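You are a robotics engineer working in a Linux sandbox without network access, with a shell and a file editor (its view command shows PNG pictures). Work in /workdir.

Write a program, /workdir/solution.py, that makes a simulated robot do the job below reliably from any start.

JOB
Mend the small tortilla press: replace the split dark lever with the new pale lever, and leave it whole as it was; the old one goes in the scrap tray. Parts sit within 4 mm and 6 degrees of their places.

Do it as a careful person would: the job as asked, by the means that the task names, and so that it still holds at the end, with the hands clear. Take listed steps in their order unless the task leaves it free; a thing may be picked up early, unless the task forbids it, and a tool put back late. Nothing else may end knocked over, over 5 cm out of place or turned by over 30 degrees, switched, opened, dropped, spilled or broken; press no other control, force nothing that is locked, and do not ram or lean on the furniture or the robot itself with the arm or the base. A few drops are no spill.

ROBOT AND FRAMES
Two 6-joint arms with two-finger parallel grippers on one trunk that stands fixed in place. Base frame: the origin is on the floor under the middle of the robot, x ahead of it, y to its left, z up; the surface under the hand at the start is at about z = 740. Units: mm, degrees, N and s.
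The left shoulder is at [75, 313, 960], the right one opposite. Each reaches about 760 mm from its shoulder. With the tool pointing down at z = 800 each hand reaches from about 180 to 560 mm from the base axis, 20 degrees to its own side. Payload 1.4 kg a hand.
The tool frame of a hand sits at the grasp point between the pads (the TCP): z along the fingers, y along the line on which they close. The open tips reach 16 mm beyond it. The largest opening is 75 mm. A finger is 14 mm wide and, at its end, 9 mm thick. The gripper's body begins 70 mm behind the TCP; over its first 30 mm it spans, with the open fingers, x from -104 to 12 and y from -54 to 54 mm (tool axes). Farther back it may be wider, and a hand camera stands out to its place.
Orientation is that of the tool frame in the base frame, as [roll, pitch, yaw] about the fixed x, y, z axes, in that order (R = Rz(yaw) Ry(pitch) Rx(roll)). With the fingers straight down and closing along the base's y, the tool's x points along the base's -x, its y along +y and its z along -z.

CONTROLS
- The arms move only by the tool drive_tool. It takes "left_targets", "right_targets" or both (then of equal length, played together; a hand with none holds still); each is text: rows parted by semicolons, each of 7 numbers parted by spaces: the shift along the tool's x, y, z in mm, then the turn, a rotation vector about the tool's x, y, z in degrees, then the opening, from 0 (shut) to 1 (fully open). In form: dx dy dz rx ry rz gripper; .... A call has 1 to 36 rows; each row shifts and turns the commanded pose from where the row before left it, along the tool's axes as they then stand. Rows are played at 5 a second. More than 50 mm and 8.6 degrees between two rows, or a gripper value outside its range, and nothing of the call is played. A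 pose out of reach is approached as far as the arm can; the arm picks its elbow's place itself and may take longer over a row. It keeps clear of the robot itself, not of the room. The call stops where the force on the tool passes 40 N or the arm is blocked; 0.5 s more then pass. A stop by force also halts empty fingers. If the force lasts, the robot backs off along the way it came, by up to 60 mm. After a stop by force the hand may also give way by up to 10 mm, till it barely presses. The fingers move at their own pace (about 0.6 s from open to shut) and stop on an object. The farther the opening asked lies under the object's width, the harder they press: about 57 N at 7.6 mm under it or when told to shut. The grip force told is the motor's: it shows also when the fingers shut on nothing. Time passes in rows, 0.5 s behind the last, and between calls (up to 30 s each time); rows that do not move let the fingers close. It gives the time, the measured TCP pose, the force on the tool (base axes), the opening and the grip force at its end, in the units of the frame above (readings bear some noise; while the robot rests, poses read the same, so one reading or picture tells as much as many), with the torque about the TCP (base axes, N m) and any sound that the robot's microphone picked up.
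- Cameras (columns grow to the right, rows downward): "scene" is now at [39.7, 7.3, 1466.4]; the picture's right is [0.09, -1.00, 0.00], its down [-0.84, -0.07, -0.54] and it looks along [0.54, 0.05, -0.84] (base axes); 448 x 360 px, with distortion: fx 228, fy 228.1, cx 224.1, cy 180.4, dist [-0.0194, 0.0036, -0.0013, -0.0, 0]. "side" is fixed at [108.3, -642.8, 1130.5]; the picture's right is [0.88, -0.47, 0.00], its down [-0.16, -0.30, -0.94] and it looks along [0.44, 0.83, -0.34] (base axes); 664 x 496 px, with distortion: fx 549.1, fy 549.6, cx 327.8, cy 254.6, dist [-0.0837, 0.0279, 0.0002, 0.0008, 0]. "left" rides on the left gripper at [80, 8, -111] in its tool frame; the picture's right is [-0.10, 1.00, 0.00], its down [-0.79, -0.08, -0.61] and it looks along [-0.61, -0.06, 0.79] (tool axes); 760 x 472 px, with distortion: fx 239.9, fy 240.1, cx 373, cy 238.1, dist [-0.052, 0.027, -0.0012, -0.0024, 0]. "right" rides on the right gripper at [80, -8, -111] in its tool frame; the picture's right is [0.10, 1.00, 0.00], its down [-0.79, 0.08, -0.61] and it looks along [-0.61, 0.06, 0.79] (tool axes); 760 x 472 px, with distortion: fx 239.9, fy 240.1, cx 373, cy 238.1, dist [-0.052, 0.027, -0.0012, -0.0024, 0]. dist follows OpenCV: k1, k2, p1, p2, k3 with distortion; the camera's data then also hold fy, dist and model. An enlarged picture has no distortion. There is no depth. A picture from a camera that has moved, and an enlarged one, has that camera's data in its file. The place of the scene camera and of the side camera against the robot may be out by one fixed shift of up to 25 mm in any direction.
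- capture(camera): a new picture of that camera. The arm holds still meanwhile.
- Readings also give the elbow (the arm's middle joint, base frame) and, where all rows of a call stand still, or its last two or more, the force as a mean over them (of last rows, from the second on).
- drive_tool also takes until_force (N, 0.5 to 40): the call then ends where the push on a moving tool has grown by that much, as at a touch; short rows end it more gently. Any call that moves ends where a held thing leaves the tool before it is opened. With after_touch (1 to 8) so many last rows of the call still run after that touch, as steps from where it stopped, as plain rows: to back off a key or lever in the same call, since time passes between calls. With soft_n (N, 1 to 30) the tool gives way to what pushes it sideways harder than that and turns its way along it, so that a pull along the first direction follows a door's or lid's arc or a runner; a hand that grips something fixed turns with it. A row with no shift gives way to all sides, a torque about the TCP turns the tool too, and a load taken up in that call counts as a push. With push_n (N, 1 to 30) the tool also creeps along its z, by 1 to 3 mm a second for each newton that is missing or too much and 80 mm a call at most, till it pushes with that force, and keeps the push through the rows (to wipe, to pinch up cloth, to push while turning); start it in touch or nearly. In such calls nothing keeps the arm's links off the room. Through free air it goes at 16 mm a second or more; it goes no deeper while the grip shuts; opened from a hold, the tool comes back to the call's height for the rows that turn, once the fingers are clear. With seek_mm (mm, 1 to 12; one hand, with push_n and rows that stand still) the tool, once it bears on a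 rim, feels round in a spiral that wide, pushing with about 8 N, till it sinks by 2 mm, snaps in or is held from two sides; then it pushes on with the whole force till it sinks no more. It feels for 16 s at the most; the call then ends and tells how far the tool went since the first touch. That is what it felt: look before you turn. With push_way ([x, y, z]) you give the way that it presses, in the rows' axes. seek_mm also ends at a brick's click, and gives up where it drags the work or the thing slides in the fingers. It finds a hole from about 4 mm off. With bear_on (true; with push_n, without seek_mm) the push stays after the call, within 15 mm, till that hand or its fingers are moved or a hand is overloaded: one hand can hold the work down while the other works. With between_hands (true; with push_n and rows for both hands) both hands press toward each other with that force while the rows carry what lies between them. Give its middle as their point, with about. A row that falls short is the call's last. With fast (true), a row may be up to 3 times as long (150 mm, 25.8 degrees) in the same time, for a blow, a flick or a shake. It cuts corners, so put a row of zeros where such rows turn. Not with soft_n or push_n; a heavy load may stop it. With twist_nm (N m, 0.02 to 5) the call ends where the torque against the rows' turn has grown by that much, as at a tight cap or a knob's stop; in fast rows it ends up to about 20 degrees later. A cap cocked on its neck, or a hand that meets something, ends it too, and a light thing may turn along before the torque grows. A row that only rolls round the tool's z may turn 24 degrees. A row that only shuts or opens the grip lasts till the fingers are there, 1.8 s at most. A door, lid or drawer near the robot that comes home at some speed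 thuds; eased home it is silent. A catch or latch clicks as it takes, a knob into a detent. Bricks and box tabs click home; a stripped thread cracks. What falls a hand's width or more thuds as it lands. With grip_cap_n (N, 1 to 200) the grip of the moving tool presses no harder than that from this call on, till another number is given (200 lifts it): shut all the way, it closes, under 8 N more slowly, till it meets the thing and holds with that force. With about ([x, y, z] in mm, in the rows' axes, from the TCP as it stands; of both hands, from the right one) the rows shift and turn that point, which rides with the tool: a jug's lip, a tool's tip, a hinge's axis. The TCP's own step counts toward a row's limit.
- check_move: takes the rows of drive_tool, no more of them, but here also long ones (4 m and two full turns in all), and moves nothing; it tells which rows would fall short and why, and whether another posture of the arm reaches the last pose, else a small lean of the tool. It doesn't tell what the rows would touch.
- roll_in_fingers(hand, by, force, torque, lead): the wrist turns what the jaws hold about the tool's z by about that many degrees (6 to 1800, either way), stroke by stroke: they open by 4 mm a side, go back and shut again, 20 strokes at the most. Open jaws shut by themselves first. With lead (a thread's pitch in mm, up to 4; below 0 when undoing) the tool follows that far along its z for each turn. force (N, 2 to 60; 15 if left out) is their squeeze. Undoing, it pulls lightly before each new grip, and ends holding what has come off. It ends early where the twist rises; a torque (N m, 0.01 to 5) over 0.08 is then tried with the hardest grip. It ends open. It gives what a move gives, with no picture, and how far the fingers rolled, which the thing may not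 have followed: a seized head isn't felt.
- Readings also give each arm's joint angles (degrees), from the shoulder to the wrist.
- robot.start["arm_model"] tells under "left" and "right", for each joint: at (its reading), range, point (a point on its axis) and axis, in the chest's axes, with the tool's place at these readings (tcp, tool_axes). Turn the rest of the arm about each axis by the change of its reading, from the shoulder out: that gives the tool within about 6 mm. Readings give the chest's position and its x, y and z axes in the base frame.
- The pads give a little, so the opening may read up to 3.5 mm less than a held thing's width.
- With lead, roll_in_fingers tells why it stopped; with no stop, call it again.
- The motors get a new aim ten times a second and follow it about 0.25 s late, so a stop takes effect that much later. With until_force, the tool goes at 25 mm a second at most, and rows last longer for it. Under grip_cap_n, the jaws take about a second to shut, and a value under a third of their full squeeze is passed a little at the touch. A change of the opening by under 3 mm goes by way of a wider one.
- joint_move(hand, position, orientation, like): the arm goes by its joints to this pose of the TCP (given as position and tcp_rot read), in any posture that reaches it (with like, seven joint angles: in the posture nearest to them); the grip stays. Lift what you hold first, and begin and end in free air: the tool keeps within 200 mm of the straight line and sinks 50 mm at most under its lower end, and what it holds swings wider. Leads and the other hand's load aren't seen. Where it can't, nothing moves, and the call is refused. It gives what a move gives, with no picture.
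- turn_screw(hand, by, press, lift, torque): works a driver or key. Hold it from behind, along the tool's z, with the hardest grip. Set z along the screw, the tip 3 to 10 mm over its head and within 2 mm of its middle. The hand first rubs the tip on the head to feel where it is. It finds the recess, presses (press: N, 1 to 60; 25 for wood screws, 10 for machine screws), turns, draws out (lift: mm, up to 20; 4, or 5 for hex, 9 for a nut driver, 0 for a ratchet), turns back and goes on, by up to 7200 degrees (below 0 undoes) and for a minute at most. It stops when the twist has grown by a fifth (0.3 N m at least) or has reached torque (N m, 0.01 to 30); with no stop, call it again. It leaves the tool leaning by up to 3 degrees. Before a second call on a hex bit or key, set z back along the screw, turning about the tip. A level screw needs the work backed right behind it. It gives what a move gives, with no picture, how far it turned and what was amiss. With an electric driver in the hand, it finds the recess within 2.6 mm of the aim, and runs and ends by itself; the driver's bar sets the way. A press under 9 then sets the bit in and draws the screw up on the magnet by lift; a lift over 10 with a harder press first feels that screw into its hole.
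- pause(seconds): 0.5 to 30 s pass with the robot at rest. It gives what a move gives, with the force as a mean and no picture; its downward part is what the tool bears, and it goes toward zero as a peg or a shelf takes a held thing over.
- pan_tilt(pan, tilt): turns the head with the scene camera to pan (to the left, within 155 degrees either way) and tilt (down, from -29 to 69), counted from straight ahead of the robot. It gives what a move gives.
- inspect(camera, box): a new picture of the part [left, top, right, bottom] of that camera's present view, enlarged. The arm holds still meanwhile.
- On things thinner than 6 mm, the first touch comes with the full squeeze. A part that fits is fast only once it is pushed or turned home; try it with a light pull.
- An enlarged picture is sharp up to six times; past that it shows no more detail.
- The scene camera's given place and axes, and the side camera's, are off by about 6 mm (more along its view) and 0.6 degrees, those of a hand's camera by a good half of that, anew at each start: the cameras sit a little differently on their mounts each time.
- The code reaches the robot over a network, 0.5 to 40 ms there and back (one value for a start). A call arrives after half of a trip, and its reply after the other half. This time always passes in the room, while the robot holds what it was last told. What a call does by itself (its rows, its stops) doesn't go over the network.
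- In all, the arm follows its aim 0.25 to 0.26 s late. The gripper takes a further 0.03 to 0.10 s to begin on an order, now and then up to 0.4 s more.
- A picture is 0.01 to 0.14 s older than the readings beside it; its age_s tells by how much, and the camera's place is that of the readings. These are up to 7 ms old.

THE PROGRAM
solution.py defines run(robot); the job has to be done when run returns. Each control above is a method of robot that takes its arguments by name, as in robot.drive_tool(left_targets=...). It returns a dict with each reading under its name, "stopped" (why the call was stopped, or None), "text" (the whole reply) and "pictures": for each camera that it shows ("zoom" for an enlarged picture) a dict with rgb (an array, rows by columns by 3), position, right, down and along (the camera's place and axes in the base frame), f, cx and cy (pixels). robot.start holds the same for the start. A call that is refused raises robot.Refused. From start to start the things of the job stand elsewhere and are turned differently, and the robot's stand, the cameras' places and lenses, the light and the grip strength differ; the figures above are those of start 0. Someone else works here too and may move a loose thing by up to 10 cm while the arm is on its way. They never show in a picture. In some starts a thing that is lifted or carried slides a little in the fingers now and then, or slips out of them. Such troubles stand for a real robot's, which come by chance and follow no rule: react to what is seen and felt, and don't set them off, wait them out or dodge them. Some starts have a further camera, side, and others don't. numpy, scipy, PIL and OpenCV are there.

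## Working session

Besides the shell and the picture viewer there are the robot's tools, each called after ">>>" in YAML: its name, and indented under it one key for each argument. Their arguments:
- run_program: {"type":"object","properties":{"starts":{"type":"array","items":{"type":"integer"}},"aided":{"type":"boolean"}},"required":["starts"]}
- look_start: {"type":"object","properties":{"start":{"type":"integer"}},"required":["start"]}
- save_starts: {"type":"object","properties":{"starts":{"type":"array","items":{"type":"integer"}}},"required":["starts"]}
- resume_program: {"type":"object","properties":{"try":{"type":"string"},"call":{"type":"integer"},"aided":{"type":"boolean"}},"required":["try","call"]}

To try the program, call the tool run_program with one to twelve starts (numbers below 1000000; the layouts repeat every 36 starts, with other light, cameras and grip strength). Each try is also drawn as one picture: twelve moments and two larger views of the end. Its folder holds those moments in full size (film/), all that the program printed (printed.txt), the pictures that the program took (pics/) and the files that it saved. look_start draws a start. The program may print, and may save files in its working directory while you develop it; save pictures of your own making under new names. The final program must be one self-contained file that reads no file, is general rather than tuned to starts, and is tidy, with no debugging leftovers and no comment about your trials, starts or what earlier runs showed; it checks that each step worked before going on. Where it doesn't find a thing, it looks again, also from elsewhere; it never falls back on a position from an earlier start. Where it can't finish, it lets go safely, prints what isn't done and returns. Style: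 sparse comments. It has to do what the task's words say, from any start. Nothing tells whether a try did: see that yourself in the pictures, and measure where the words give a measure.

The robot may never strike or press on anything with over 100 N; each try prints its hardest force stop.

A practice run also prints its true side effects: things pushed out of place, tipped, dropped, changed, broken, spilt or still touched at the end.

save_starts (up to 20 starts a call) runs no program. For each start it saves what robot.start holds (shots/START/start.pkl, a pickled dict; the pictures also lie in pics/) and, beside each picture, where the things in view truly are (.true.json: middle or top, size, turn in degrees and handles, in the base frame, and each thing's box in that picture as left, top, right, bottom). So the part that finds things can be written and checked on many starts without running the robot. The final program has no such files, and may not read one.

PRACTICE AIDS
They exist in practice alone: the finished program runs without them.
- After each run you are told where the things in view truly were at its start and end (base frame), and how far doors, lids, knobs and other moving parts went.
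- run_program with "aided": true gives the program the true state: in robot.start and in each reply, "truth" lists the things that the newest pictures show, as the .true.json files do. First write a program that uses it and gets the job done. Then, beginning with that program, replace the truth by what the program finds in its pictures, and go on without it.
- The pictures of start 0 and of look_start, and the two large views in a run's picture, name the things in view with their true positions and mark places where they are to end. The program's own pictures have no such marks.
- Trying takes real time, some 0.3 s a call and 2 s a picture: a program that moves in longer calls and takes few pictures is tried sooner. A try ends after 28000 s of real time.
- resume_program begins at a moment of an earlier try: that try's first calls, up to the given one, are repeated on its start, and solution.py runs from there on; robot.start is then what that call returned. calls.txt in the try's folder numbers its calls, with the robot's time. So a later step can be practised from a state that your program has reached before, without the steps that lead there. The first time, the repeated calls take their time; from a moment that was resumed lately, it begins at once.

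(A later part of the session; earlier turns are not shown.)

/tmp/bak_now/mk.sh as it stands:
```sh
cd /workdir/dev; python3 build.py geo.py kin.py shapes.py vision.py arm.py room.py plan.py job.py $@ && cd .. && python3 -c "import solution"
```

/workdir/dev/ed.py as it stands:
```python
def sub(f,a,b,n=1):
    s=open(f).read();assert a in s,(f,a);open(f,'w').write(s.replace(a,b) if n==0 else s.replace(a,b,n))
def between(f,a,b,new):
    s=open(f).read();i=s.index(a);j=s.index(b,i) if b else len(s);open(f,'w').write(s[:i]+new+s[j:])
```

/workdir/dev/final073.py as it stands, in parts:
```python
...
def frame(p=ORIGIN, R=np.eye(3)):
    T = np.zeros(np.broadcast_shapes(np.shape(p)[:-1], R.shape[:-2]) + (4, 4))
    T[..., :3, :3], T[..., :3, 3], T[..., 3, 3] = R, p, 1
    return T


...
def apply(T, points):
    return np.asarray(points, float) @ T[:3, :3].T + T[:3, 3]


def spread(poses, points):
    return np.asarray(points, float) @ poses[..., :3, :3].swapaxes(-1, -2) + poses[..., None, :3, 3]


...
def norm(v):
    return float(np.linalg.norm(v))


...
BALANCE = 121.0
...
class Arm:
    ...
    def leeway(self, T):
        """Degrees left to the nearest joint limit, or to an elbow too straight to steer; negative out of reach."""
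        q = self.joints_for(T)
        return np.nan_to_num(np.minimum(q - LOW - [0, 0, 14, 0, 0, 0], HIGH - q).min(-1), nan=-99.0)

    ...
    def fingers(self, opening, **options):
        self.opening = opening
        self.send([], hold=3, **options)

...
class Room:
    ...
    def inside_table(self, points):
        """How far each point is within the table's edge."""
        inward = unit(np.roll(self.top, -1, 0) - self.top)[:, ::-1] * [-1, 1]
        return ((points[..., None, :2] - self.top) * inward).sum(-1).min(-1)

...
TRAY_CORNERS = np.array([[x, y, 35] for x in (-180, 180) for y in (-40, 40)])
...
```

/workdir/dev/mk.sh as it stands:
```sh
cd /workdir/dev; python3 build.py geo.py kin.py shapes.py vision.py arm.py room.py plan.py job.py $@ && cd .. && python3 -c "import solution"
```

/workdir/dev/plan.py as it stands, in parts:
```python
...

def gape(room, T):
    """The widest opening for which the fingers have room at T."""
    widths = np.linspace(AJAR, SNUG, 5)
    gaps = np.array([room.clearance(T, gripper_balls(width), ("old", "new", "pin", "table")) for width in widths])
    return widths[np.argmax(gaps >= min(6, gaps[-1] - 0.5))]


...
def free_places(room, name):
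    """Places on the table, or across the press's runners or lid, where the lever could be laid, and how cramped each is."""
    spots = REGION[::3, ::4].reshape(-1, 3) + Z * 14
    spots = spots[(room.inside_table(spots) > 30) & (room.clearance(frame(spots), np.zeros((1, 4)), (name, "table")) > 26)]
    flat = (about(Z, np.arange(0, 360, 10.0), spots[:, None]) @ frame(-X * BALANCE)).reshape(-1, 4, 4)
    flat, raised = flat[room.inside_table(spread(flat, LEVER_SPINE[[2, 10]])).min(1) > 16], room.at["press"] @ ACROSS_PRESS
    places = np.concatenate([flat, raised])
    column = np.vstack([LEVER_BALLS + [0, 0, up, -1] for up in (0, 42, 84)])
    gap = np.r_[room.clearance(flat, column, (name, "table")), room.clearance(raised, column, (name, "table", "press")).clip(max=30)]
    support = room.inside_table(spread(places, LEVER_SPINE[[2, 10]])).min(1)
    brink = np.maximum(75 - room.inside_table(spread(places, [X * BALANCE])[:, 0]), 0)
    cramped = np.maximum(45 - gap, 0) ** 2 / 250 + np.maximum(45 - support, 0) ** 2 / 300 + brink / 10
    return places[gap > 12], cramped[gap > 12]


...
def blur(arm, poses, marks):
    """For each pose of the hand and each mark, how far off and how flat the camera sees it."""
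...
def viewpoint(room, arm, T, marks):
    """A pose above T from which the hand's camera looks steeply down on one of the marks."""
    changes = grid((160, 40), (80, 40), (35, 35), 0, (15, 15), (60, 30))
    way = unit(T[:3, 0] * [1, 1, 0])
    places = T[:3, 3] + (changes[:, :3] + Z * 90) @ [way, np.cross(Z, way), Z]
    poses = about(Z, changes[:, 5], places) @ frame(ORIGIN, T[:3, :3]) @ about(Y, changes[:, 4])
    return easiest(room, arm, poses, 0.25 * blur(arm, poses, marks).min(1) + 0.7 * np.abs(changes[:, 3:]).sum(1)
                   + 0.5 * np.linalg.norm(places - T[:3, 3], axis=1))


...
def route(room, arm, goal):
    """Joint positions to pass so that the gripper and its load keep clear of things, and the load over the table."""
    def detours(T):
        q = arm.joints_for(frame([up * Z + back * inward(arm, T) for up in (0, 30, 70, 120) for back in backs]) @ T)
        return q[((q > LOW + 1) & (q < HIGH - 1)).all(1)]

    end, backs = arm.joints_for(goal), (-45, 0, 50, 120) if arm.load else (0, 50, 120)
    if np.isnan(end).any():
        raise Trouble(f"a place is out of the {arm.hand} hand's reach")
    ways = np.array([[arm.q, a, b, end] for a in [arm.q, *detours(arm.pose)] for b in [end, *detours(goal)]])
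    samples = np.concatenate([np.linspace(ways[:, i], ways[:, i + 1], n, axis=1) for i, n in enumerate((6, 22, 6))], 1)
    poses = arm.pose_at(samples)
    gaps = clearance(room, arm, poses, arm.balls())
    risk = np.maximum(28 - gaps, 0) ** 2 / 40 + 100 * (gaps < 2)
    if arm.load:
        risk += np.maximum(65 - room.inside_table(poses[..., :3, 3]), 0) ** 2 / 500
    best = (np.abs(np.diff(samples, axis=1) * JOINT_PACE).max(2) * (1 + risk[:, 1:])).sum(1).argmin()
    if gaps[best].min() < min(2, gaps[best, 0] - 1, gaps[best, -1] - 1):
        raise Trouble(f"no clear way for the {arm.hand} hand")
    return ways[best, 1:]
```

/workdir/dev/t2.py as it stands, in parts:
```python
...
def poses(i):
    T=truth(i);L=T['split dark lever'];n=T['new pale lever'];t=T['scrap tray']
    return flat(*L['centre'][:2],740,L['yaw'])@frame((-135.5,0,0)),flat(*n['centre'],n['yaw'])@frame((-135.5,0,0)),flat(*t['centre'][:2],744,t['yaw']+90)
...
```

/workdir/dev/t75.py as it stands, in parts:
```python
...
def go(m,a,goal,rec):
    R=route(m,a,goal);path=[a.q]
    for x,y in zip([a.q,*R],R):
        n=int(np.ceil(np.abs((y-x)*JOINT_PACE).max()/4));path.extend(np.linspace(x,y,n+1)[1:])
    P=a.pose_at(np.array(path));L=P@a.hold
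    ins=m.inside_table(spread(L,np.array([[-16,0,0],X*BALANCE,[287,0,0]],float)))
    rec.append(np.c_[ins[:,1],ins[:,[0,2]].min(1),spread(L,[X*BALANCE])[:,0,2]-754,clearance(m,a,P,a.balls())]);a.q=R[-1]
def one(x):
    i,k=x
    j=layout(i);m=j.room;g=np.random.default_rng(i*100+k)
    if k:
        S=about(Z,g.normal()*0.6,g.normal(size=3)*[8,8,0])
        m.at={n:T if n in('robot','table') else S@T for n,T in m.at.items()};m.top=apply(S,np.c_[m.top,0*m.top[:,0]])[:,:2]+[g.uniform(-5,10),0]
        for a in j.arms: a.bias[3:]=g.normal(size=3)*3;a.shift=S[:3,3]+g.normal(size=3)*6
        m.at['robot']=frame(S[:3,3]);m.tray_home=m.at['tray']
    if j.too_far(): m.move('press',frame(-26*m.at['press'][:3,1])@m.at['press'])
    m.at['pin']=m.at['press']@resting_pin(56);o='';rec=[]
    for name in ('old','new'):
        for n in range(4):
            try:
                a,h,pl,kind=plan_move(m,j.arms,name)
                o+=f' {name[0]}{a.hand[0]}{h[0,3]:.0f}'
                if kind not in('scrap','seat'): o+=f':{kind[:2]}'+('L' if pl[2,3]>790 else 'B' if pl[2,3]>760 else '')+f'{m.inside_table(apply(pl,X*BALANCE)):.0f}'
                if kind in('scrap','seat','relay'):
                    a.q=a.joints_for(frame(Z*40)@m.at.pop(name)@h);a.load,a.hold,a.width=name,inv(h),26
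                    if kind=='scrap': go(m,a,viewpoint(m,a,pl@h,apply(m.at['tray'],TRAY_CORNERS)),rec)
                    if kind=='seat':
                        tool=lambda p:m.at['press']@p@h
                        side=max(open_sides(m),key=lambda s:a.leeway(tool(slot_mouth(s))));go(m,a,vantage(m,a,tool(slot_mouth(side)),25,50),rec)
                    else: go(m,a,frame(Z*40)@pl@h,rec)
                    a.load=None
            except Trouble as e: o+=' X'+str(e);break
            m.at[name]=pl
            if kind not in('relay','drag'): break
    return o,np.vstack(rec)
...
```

```bash
cd /workdir/dev; python - <<'E'
from ed import *
sub('plan.py','risk += np.maximum(65 - room.inside_table(poses[..., :3, 3]), 0) ** 2 / 500','risk += np.maximum(100 - room.inside_table((poses @ arm.hold @ frame(X * BALANCE))[..., :3, 3]), 0) ** 2 / 700')
sub('plan.py','brink = np.maximum(75 - room','brink = np.maximum(100 - room')
sub('plan.py','/ 300 + brink / 10','/ 300 + brink / 12')
E
time python t75.py 1 > /tmp/after.txt; diff <(cut -c1-200 /tmp/before.txt) /tmp/after.txt | grep '^>' ; tail -1 /tmp/before.txt
```

```text
> 0  or160 nr120:re164 nl62 [56 n<80:5 min52 gap11]
> 1  ol120:re96 or120 nl62 [69 n<80:8 min54 gap11]
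> 8  ol120:re139 or120 nr120:re109 nl62 [90 n<80:0 min95 gap11]
> 10  ol120:re106 or120 nl62 [75 n<80:9 min54 gap11]
> 11  ol120:re117 or120 nr120:re132 nl62 [74 n<80:5 min54 gap11]
> 13  ol120:reL221 or120 nr120:re114 nl62 [93 n<80:4 min55 gap11]
> 19  or120 nl120:re108 nl62 [68 n<80:2 min59 gap11]
> 21  ol120:re89 or120 nl62 [83 n<80:9 min54 gap11]
> 22  or160 nr120:re97 nr160 [89 n<80:5 min53 gap11]
> 31  ol120:re93 or120 nl62 [78 n<80:3 min67 gap11]
> 32  or160 nl62 [63 n<80:4 min58 gap11]
> rows 2428 <40 0 <60 34 <80 100 <100 432 end out 295 height 105.0 gap<12 37 gap<20 60
rows 2459 <40 0 <60 55 <80 160 <100 486 end out 295 height 106.0 gap<12 37 gap<20 58
real	1m31.509s
user	2m41.443s
sys	0m12.173s
```

```bash
cd /workdir/dev; python - <<'E'
from ed import *
sub('plan.py','''def gape(room, T):''','''def brink(room, places):
    """By how much a lever at each place is too near the table's edge, should it slip from the fingers."""
    return np.maximum(100 - room.inside_table((places @ frame(X * BALANCE))[..., :3, 3]), 0)


def gape(room, T):''')
sub('plan.py','risk += np.maximum(100 - room.inside_table((poses @ arm.hold @ frame(X * BALANCE))[..., :3, 3]), 0) ** 2 / 700','risk += brink(room, poses @ arm.hold) ** 2 / 700')
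sub('plan.py','''    brink = np.maximum(100 - room.inside_table(spread(places, [X * BALANCE])[:, 0]), 0)
''','')
sub('plan.py','/ 300 + brink / 12','/ 300 + brink(room, places) / 12')
sub('plan.py','''                   + 0.5 * np.linalg.norm(places - T[:3, 3], axis=1))''','''                   + 0.5 * np.linalg.norm(places - T[:3, 3], axis=1) + (brink(room, poses @ arm.hold) if arm.load else 0))''')
s=open('t75.py').read()
s=s.replace("if kind=='scrap': go(m,a,viewpoint(m,a,pl@h,apply(m.at['tray'],TRAY_CORNERS)),rec)","""if kind=='scrap':
                        mk=apply(m.at['tray'],TRAY_CORNERS);V=viewpoint(m,a,pl@h,mk);go(m,a,V,rec)
                        import plan;b=plan.brink;plan.brink=lambda *x:0;V0=viewpoint(m,a,pl@h,mk);plan.brink=b
                        if norm(V-V0)>1: o+=' (blur %.0f>%.0f lee %.0f>%.0f)'%(blur(a,V0[None],mk).min(),blur(a,V[None],mk).min(),a.leeway(V0),a.leeway(V))""")
open('t75.py','w').write(s)
E
time python t75.py 1 > /tmp/after2.txt; diff /tmp/after.txt /tmp/after2.txt | grep '^>' ; tail -1 /tmp/after.txt
```

```text
> 0  or160 (blur 204>222 lee 30>42) nr120:re164 nl62 [53 n<80:0 min92 gap11]
> 1  ol120:re96 or120 (blur 195>167 lee 56>45) nl62 [68 n<80:0 min94 gap11]
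> 5  ol62:reL164 or120 (blur 190>218 lee 61>58) nr120:re127 nl62 [66 n<80:0 min98 gap11]
> 9  or160 (blur 202>219 lee 35>48) nr120:re144 nl62 [62 n<80:0 min95 gap11]
> 10  ol120:re106 or120 (blur 198>213 lee 45>58) nl62 [68 n<80:0 min94 gap11]
> 11  ol120:re117 or120 (blur 192>169 lee 50>38) nr120:re132 nl62 [72 n<80:0 min94 gap11]
> 13  ol120:reL221 or120 (blur 191>218 lee 49>61) nr120:re114 nl62 [90 n<80:0 min95 gap11]
> 16  or160 (blur 202>219 lee 35>46) nr120:re164 nl62 [60 n<80:0 min96 gap11]
> 17  ol120:reB204 or120 (blur 190>218 lee 51>64) nl62 [66 n<80:0 min95 gap11]
> 18  ol120:re89 or120 (blur 192>222 lee 43>55) nr120:re164 nl62 [88 n<80:4 min64 gap11]
> 21  ol120:re89 or120 (blur 191>219 lee 35>46) nl62 [81 n<80:4 min67 gap11]
> 22  or160 (blur 204>222 lee 50>63) nr120:re97 nr160 [85 n<80:0 min94 gap11]
> 24  ol160:re196 or120 (blur 191>219 lee 58>61) nr120:re151 nl62 [67 n<80:0 min99 gap11]
> 27  ol120:re112 or120 (blur 200>159 lee 39>45) nl62 [80 n<80:0 min86 gap11]
> 28  ol120:reL177 or120 (blur 192>220 lee 51>64) nr120:re136 nl62 [71 n<80:0 min96 gap11]
> 32  or160 (blur 211>230 lee 25>37) nl62 [61 n<80:0 min97 gap11]
> rows 2386 <40 0 <60 1 <80 13 <100 350 end out 247 height 105.0 gap<12 37 gap<20 57
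rows 2428 <40 0 <60 34 <80 100 <100 432 end out 295 height 105.0 gap<12 37 gap<20 60
real	1m33.867s
user	2m45.943s
sys	0m11.976s
```

```bash
cd /workdir/dev; sh mk.sh; cp ../solution.py final074.py; awk 'length>140' ../solution.py | wc -l; diff final073.py final074.py
```

```text
0
950a951,955
> def brink(room, places):
>     """By how much a lever at each place is too near the table's edge, should it slip from the fingers."""
>     return np.maximum(100 - room.inside_table((places @ frame(X * BALANCE))[..., :3, 3]), 0)
> 
> 
1011,1012c1016
<     brink = np.maximum(75 - room.inside_table(spread(places, [X * BALANCE])[:, 0]), 0)
<     cramped = np.maximum(45 - gap, 0) ** 2 / 250 + np.maximum(45 - support, 0) ** 2 / 300 + brink / 10
---
>     cramped = np.maximum(45 - gap, 0) ** 2 / 250 + np.maximum(45 - support, 0) ** 2 / 300 + brink(room, places) / 12
1136c1140
<                    + 0.5 * np.linalg.norm(places - T[:3, 3], axis=1))
---
>                    + 0.5 * np.linalg.norm(places - T[:3, 3], axis=1) + (brink(room, poses @ arm.hold) if arm.load else 0))
1164c1168
<         risk += np.maximum(65 - room.inside_table(poses[..., :3, 3]), 0) ** 2 / 500
---
>         risk += brink(room, poses @ arm.hold) ** 2 / 700
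```

>>> run_program:
  starts: [484,485,486,487,488,489,490,491,492,493,494,495]

```text
start 484: the program ran to its end; ended at 366 s after 215 calls; force stops 0; side effects: none; picture: runs/074_start484/film.png
truly, at the start (base frame, mm): small tortilla press middle [416.0, 170.0, 798.0], turned -93.0 degrees; new pale lever middle [521.0, -22.0, 754.0], turned -179.0 degrees; red-knobbed pivot pin middle [414.0, 290.0, 838.0], turned -93.0 degrees; split dark lever middle [415.0, 154.0, 838.0], turned -93.0 degrees; mend tray top [462.0, -150.0, 744.0], turned -90.0 degrees; small tortilla press lid middle [414.0, 178.0, 797.0], turned to -0.0 degrees (shut 0.0, open 105.0); scrap tray middle [462.0, -150.0, 757.0], turned -90.0 degrees
truly, at the end (base frame, mm): small tortilla press middle [416.0, 170.0, 798.0], turned -93.0 degrees; new pale lever middle [415.0, 155.0, 838.0], turned -93.0 degrees; red-knobbed pivot pin middle [414.0, 290.0, 838.0], turned -93.0 degrees; split dark lever middle [464.0, -149.0, 758.0], turned 0.0 degrees; mend tray top [462.0, -150.0, 744.0], turned -90.0 degrees; small tortilla press lid middle [414.0, 178.0, 797.0], turned to -0.0 degrees (shut 0.0, open 105.0)
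truly, parts that move: small tortilla press lid turns from 0 (shut) to 105 (open) degrees: -0 at the start, -0 to -0 on the way, -0 at the end
Done: the pale lever is pinned in the press and the dark one lies in the scrap tray.

start 485: the program ran to its end; ended at 432 s after 264 calls; force stops 0; side effects: none; picture: runs/074_start485/film.png
truly, at the start (base frame, mm): small tortilla press middle [472.0, 144.0, 798.0], turned -78.0 degrees; new pale lever middle [475.0, -76.0, 754.0], turned -8.0 degrees; red-knobbed pivot pin middle [439.0, 259.0, 838.0], turned -78.0 degrees; split dark lever middle [475.0, 128.0, 838.0], turned -78.0 degrees; mend tray top [512.0, -200.0, 744.0], turned -90.0 degrees; small tortilla press lid middle [468.0, 151.0, 797.0], turned to -0.0 degrees (shut 0.0, open 105.0); scrap tray middle [512.0, -200.0, 757.0], turned -90.0 degrees
truly, at the end (base frame, mm): small tortilla press middle [472.0, 144.0, 798.0], turned -78.0 degrees; new pale lever middle [474.0, 128.0, 838.0], turned -79.0 degrees; red-knobbed pivot pin middle [440.0, 259.0, 838.0], turned -79.0 degrees; split dark lever middle [512.0, -199.0, 758.0], turned 0.0 degrees; mend tray top [512.0, -200.0, 744.0], turned -90.0 degrees; small tortilla press lid middle [468.0, 151.0, 797.0], turned to -0.0 degrees (shut 0.0, open 105.0)
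truly, parts that move: small tortilla press lid turns from 0 (shut) to 105 (open) degrees: -0 at the start, -0 to -0 on the way, -0 at the end
Done: the pale lever is pinned in the press and the dark one lies in the scrap tray.

start 486: the program ran to its end; ended at 409 s after 240 calls; force stops 0; side effects: none; picture: runs/074_start486/film.png
truly, at the start (base frame, mm): small tortilla press middle [533.0, 69.0, 798.0], turned -50.0 degrees; new pale lever middle [547.0, -141.0, 754.0], turned 6.0 degrees; red-knobbed pivot pin middle [449.0, 155.0, 838.0], turned -50.0 degrees; split dark lever middle [543.0, 57.0, 838.0], turned -50.0 degrees; mend tray top [512.0, -250.0, 744.0], turned -90.0 degrees; small tortilla press lid middle [526.0, 74.0, 797.0], turned to -0.0 degrees (shut 0.0, open 105.0); scrap tray middle [512.0, -250.0, 757.0], turned -90.0 degrees
truly, at the end (base frame, mm): small tortilla press middle [533.0, 69.0, 798.0], turned -50.0 degrees; new pale lever middle [542.0, 57.0, 838.0], turned -51.0 degrees; red-knobbed pivot pin middle [449.0, 156.0, 838.0], turned -50.0 degrees; split dark lever middle [510.0, -250.0, 758.0], turned 0.0 degrees; mend tray top [512.0, -250.0, 744.0], turned -90.0 degrees; scrap tray middle [512.0, -250.0, 757.0], turned -90.0 degrees
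truly, parts that move: small tortilla press lid turns from 0 (shut) to 105 (open) degrees: -0 at the start, -0 to -0 on the way, -0 at the end
Done: the pale lever is pinned in the press and the dark one lies in the scrap tray.

start 487: the program ran to its end; ended at 376 s after 228 calls; force stops 0; side effects: none; picture: runs/074_start487/film.png
truly, at the start (base frame, mm): small tortilla press middle [438.0, 68.0, 798.0], turned -84.0 degrees; new pale lever middle [252.0, -33.0, 754.0], turned -75.0 degrees; red-knobbed pivot pin middle [416.0, 187.0, 838.0], turned -84.0 degrees; split dark lever middle [439.0, 53.0, 838.0], turned -84.0 degrees; mend tray top [362.0, -300.0, 744.0], turned -90.0 degrees; small tortilla press lid middle [435.0, 76.0, 797.0], turned to -0.0 degrees (shut 0.0, open 105.0); scrap tray middle [362.0, -300.0, 757.0], turned -90.0 degrees; leaflet middle [672.0, 2.0, 873.0], turned -85.0 degrees
truly, at the end (base frame, mm): small tortilla press middle [438.0, 68.0, 798.0], turned -84.0 degrees; new pale lever middle [440.0, 53.0, 838.0], turned -84.0 degrees; red-knobbed pivot pin middle [416.0, 187.0, 838.0], turned -84.0 degrees; split dark lever middle [361.0, -298.0, 758.0], turned 179.0 degrees; mend tray top [362.0, -300.0, 744.0], turned -90.0 degrees; scrap tray middle [362.0, -300.0, 757.0], turned -90.0 degrees
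truly, parts that move: small tortilla press lid turns from 0 (shut) to 105 (open) degrees: -0 at the start, -0 to -0 on the way, -0 at the end
Done: the pale lever is pinned in the press and the dark one lies in the scrap tray.

start 488: the program ran to its end; ended at 377 s after 203 calls; force stops 0; side effects: none; picture: runs/074_start488/film.png
truly, at the start (base frame, mm): small tortilla press middle [371.0, 204.0, 798.0], turned -147.0 degrees; new pale lever middle [397.0, -59.0, 754.0], turned -9.0 degrees; red-knobbed pivot pin middle [467.0, 276.0, 838.0], turned -147.0 degrees; split dark lever middle [358.0, 195.0, 838.0], turned -147.0 degrees; mend tray top [362.0, -200.0, 744.0], turned -90.0 degrees; small tortilla press lid middle [376.0, 210.0, 797.0], turned to -0.0 degrees (shut 0.0, open 105.0); scrap tray middle [362.0, -200.0, 757.0], turned -90.0 degrees
truly, at the end (base frame, mm): small tortilla press middle [371.0, 204.0, 798.0], turned -147.0 degrees; new pale lever middle [358.0, 195.0, 838.0], turned -148.0 degrees; red-knobbed pivot pin middle [467.0, 275.0, 838.0], turned -147.0 degrees; split dark lever middle [360.0, -200.0, 758.0], turned -180.0 degrees; mend tray top [362.0, -200.0, 744.0], turned -90.0 degrees; small tortilla press lid middle [376.0, 210.0, 797.0], turned to -0.0 degrees (shut 0.0, open 105.0); scrap tray middle [362.0, -200.0, 757.0], turned -90.0 degrees
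truly, parts that move: small tortilla press lid turns from 0 (shut) to 105 (open) degrees: -0 at the start, -0 to -0 on the way, -0 at the end
Done: the pale lever is pinned in the press and the dark one lies in the scrap tray.

start 489: the program ran to its end; ended at 359 s after 203 calls; force stops 0; side effects: none; picture: runs/074_start489/film.png
truly, at the start (base frame, mm): small tortilla press middle [500.0, 98.0, 798.0], turned -42.0 degrees; new pale lever middle [513.0, -102.0, 754.0], turned 0.0 degrees; red-knobbed pivot pin middle [406.0, 173.0, 838.0], turned -42.0 degrees; split dark lever middle [512.0, 88.0, 838.0], turned -42.0 degrees; mend tray top [462.0, -250.0, 744.0], turned -90.0 degrees; scrap tray middle [462.0, -250.0, 757.0], turned -90.0 degrees; small tortilla press lid middle [493.0, 102.0, 797.0], turned to -0.0 degrees (shut 0.0, open 105.0)
truly, at the end (base frame, mm): small tortilla press middle [500.0, 98.0, 798.0], turned -42.0 degrees; new pale lever middle [512.0, 88.0, 838.0], turned -43.0 degrees; red-knobbed pivot pin middle [406.0, 173.0, 838.0], turned -42.0 degrees; split dark lever middle [463.0, -251.0, 758.0], turned 0.0 degrees; mend tray top [462.0, -250.0, 744.0], turned -90.0 degrees; scrap tray middle [462.0, -250.0, 757.0], turned -90.0 degrees
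truly, parts that move: small tortilla press lid turns from 0 (shut) to 105 (open) degrees: -0 at the start, -0 to -0 on the way, -0 at the end
Done: the pale lever is pinned in the press and the dark one lies in the scrap tray.

start 490: the program ran to its end; ended at 471 s after 266 calls; force stops 0; side effects: none; picture: runs/074_start490/film.png
truly, at the start (base frame, mm): small tortilla press middle [519.0, 76.0, 798.0], turned -124.0 degrees; new pale lever middle [540.0, -161.0, 754.0], turned 2.0 degrees; red-knobbed pivot pin middle [579.0, 180.0, 838.0], turned -124.0 degrees; split dark lever middle [510.0, 63.0, 838.0], turned -124.0 degrees; mend tray top [512.0, -250.0, 744.0], turned -90.0 degrees; small tortilla press lid middle [522.0, 83.0, 797.0], turned to -0.0 degrees (shut 0.0, open 105.0); scrap tray middle [512.0, -250.0, 757.0], turned -90.0 degrees
truly, at the end (base frame, mm): small tortilla press middle [497.0, 89.0, 798.0], turned -125.0 degrees; new pale lever middle [488.0, 76.0, 838.0], turned -125.0 degrees; red-knobbed pivot pin middle [559.0, 192.0, 838.0], turned -125.0 degrees; split dark lever middle [513.0, -273.0, 758.0], turned 179.0 degrees; mend tray top [514.0, -274.0, 744.0], turned -92.0 degrees; scrap tray middle [514.0, -274.0, 757.0], turned -92.0 degrees
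truly, parts that move: small tortilla press lid turns from 0 (shut) to 105 (open) degrees: -0 at the start, -0 to 1.1 on the way, -0 at the end
Setback: the scrap tray had to be shoved aside.
Done: the pale lever is pinned in the press and the dark one lies in the scrap tray.

start 491: the program ran to its end; ended at 377 s after 245 calls; force stops 0; side effects: none; picture: runs/074_start491/film.png
truly, at the start (base frame, mm): small tortilla press middle [524.0, 213.0, 798.0], turned -84.0 degrees; new pale lever middle [434.0, -43.0, 754.0], turned 0.0 degrees; red-knobbed pivot pin middle [504.0, 331.0, 838.0], turned -84.0 degrees; split dark lever middle [526.0, 197.0, 838.0], turned -84.0 degrees; mend tray top [462.0, -150.0, 744.0], turned -90.0 degrees; small tortilla press lid middle [522.0, 221.0, 797.0], turned to -0.0 degrees (shut 0.0, open 105.0); scrap tray middle [462.0, -150.0, 757.0], turned -90.0 degrees
truly, at the end (base frame, mm): small tortilla press middle [525.0, 213.0, 798.0], turned -84.0 degrees; new pale lever middle [527.0, 198.0, 838.0], turned -84.0 degrees; red-knobbed pivot pin middle [504.0, 332.0, 838.0], turned -84.0 degrees; split dark lever middle [468.0, -149.0, 758.0], turned 0.0 degrees; mend tray top [462.0, -150.0, 744.0], turned -90.0 degrees; small tortilla press lid middle [522.0, 221.0, 797.0], turned to -0.0 degrees (shut 0.0, open 105.0); scrap tray middle [462.0, -150.0, 757.0], turned -90.0 degrees
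truly, parts that move: small tortilla press lid turns from 0 (shut) to 105 (open) degrees: -0 at the start, -0 to -0 on the way, -0 at the end
Done: the pale lever is pinned in the press and the dark one lies in the scrap tray.

start 492: the program ran to its end; ended at 482 s after 267 calls; force stops 0; side effects: none; picture: runs/074_start492/film.png
truly, at the start (base frame, mm): small tortilla press middle [558.0, 182.0, 798.0], turned -101.0 degrees; new pale lever middle [506.0, -64.0, 754.0], turned 170.0 degrees; red-knobbed pivot pin middle [573.0, 301.0, 838.0], turned -101.0 degrees; split dark lever middle [555.0, 167.0, 838.0], turned -101.0 degrees; mend tray top [512.0, -200.0, 744.0], turned -90.0 degrees; scrap tray middle [512.0, -200.0, 757.0], turned -90.0 degrees; small tortilla press lid middle [558.0, 190.0, 797.0], turned to -0.0 degrees (shut 0.0, open 105.0)
truly, at the end (base frame, mm): small tortilla press middle [534.0, 186.0, 798.0], turned -101.0 degrees; new pale lever middle [531.0, 171.0, 838.0], turned -102.0 degrees; red-knobbed pivot pin middle [550.0, 306.0, 838.0], turned -101.0 degrees; split dark lever middle [509.0, -195.0, 758.0], turned 0.0 degrees; mend tray top [512.0, -200.0, 744.0], turned -90.0 degrees; small tortilla press lid middle [534.0, 195.0, 797.0], turned to -0.0 degrees (shut 0.0, open 105.0); scrap tray middle [512.0, -200.0, 757.0], turned -90.0 degrees
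truly, parts that move: small tortilla press lid turns from 0 (shut) to 105 (open) degrees: -0 at the start, -0 to 1.2 on the way, -0 at the end
Setback: the right arm fell short: stopped in row 11 (right hand): the held thing left the tool; the commanded pose is now the measured one.
Done: the pale lever is pinned in the press and the dark one lies in the scrap tray.

start 493: the program ran to its end; ended at 429 s after 251 calls; force stops 0; side effects: none; picture: runs/074_start493/film.png
truly, at the start (base frame, mm): small tortilla press middle [519.0, 202.0, 798.0], turned -60.0 degrees; new pale lever middle [469.0, -42.0, 754.0], turned -7.0 degrees; red-knobbed pivot pin middle [451.0, 301.0, 838.0], turned -60.0 degrees; split dark lever middle [527.0, 188.0, 838.0], turned -60.0 degrees; mend tray top [512.0, -150.0, 744.0], turned -90.0 degrees; small tortilla press lid middle [513.0, 207.0, 797.0], turned to -0.0 degrees (shut 0.0, open 105.0); scrap tray middle [512.0, -150.0, 757.0], turned -90.0 degrees
truly, at the end (base frame, mm): small tortilla press middle [519.0, 202.0, 798.0], turned -60.0 degrees; new pale lever middle [528.0, 188.0, 838.0], turned -60.0 degrees; red-knobbed pivot pin middle [451.0, 301.0, 838.0], turned -60.0 degrees; split dark lever middle [520.0, -149.0, 758.0], turned 0.0 degrees; mend tray top [512.0, -150.0, 744.0], turned -90.0 degrees; small tortilla press lid middle [513.0, 207.0, 797.0], turned to -0.0 degrees (shut 0.0, open 105.0)
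truly, parts that move: small tortilla press lid turns from 0 (shut) to 105 (open) degrees: -0 at the start, -0 to -0 on the way, -0 at the end
Setback: the left arm fell short: stopped in row 12 (left hand): the held thing left the tool; the commanded pose is now the measured one.
Done: the pale lever is pinned in the press and the dark one lies in the scrap tray.

start 494: the program ran to its end; ended at 385 s after 229 calls; force stops 0; side effects: none; picture: runs/074_start494/film.png
truly, at the start (base frame, mm): small tortilla press middle [392.0, 112.0, 798.0], turned -138.0 degrees; new pale lever middle [399.0, -107.0, 754.0], turned -1.0 degrees; red-knobbed pivot pin middle [476.0, 199.0, 838.0], turned -138.0 degrees; split dark lever middle [381.0, 102.0, 838.0], turned -138.0 degrees; mend tray top [412.0, -200.0, 744.0], turned -90.0 degrees; small tortilla press lid middle [397.0, 119.0, 797.0], turned to -0.0 degrees (shut 0.0, open 105.0); scrap tray middle [412.0, -200.0, 757.0], turned -90.0 degrees
truly, at the end (base frame, mm): small tortilla press middle [392.0, 112.0, 798.0], turned -138.0 degrees; new pale lever middle [380.0, 103.0, 838.0], turned -139.0 degrees; red-knobbed pivot pin middle [477.0, 198.0, 838.0], turned -138.0 degrees; split dark lever middle [408.0, -197.0, 758.0], turned -180.0 degrees; mend tray top [412.0, -200.0, 744.0], turned -90.0 degrees; scrap tray middle [412.0, -200.0, 757.0], turned -90.0 degrees; small tortilla press lid middle [397.0, 119.0, 797.0], turned to -0.0 degrees (shut 0.0, open 105.0)
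truly, parts that move: small tortilla press lid turns from 0 (shut) to 105 (open) degrees: -0 at the start, -0 to -0 on the way, -0 at the end
Done: the pale lever is pinned in the press and the dark one lies in the scrap tray.

start 495: the program ran to its end; ended at 419 s after 244 calls; force stops 0; side effects: none; picture: runs/074_start495/film.png
truly, at the start (base frame, mm): small tortilla press middle [519.0, 181.0, 798.0], turned -83.0 degrees; new pale lever middle [434.0, -73.0, 754.0], turned -1.0 degrees; red-knobbed pivot pin middle [497.0, 299.0, 838.0], turned -83.0 degrees; split dark lever middle [521.0, 165.0, 838.0], turned -83.0 degrees; mend tray top [462.0, -200.0, 744.0], turned -90.0 degrees; scrap tray middle [462.0, -200.0, 757.0], turned -90.0 degrees; small tortilla press lid middle [516.0, 189.0, 797.0], turned to -0.0 degrees (shut 0.0, open 105.0)
truly, at the end (base frame, mm): small tortilla press middle [519.0, 181.0, 798.0], turned -83.0 degrees; new pale lever middle [521.0, 165.0, 838.0], turned -84.0 degrees; red-knobbed pivot pin middle [498.0, 299.0, 838.0], turned -83.0 degrees; split dark lever middle [463.0, -199.0, 758.0], turned -180.0 degrees; mend tray top [462.0, -200.0, 744.0], turned -90.0 degrees; small tortilla press lid middle [517.0, 189.0, 797.0], turned to -0.0 degrees (shut 0.0, open 105.0); scrap tray middle [462.0, -200.0, 757.0], turned -90.0 degrees
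truly, parts that move: small tortilla press lid turns from 0 (shut) to 105 (open) degrees: -0 at the start, -0 to -0 on the way, -0 at the end
Setback: the pale lever isn't where it was.
Done: the pale lever is pinned in the press and the dark one lies in the scrap tray.
```

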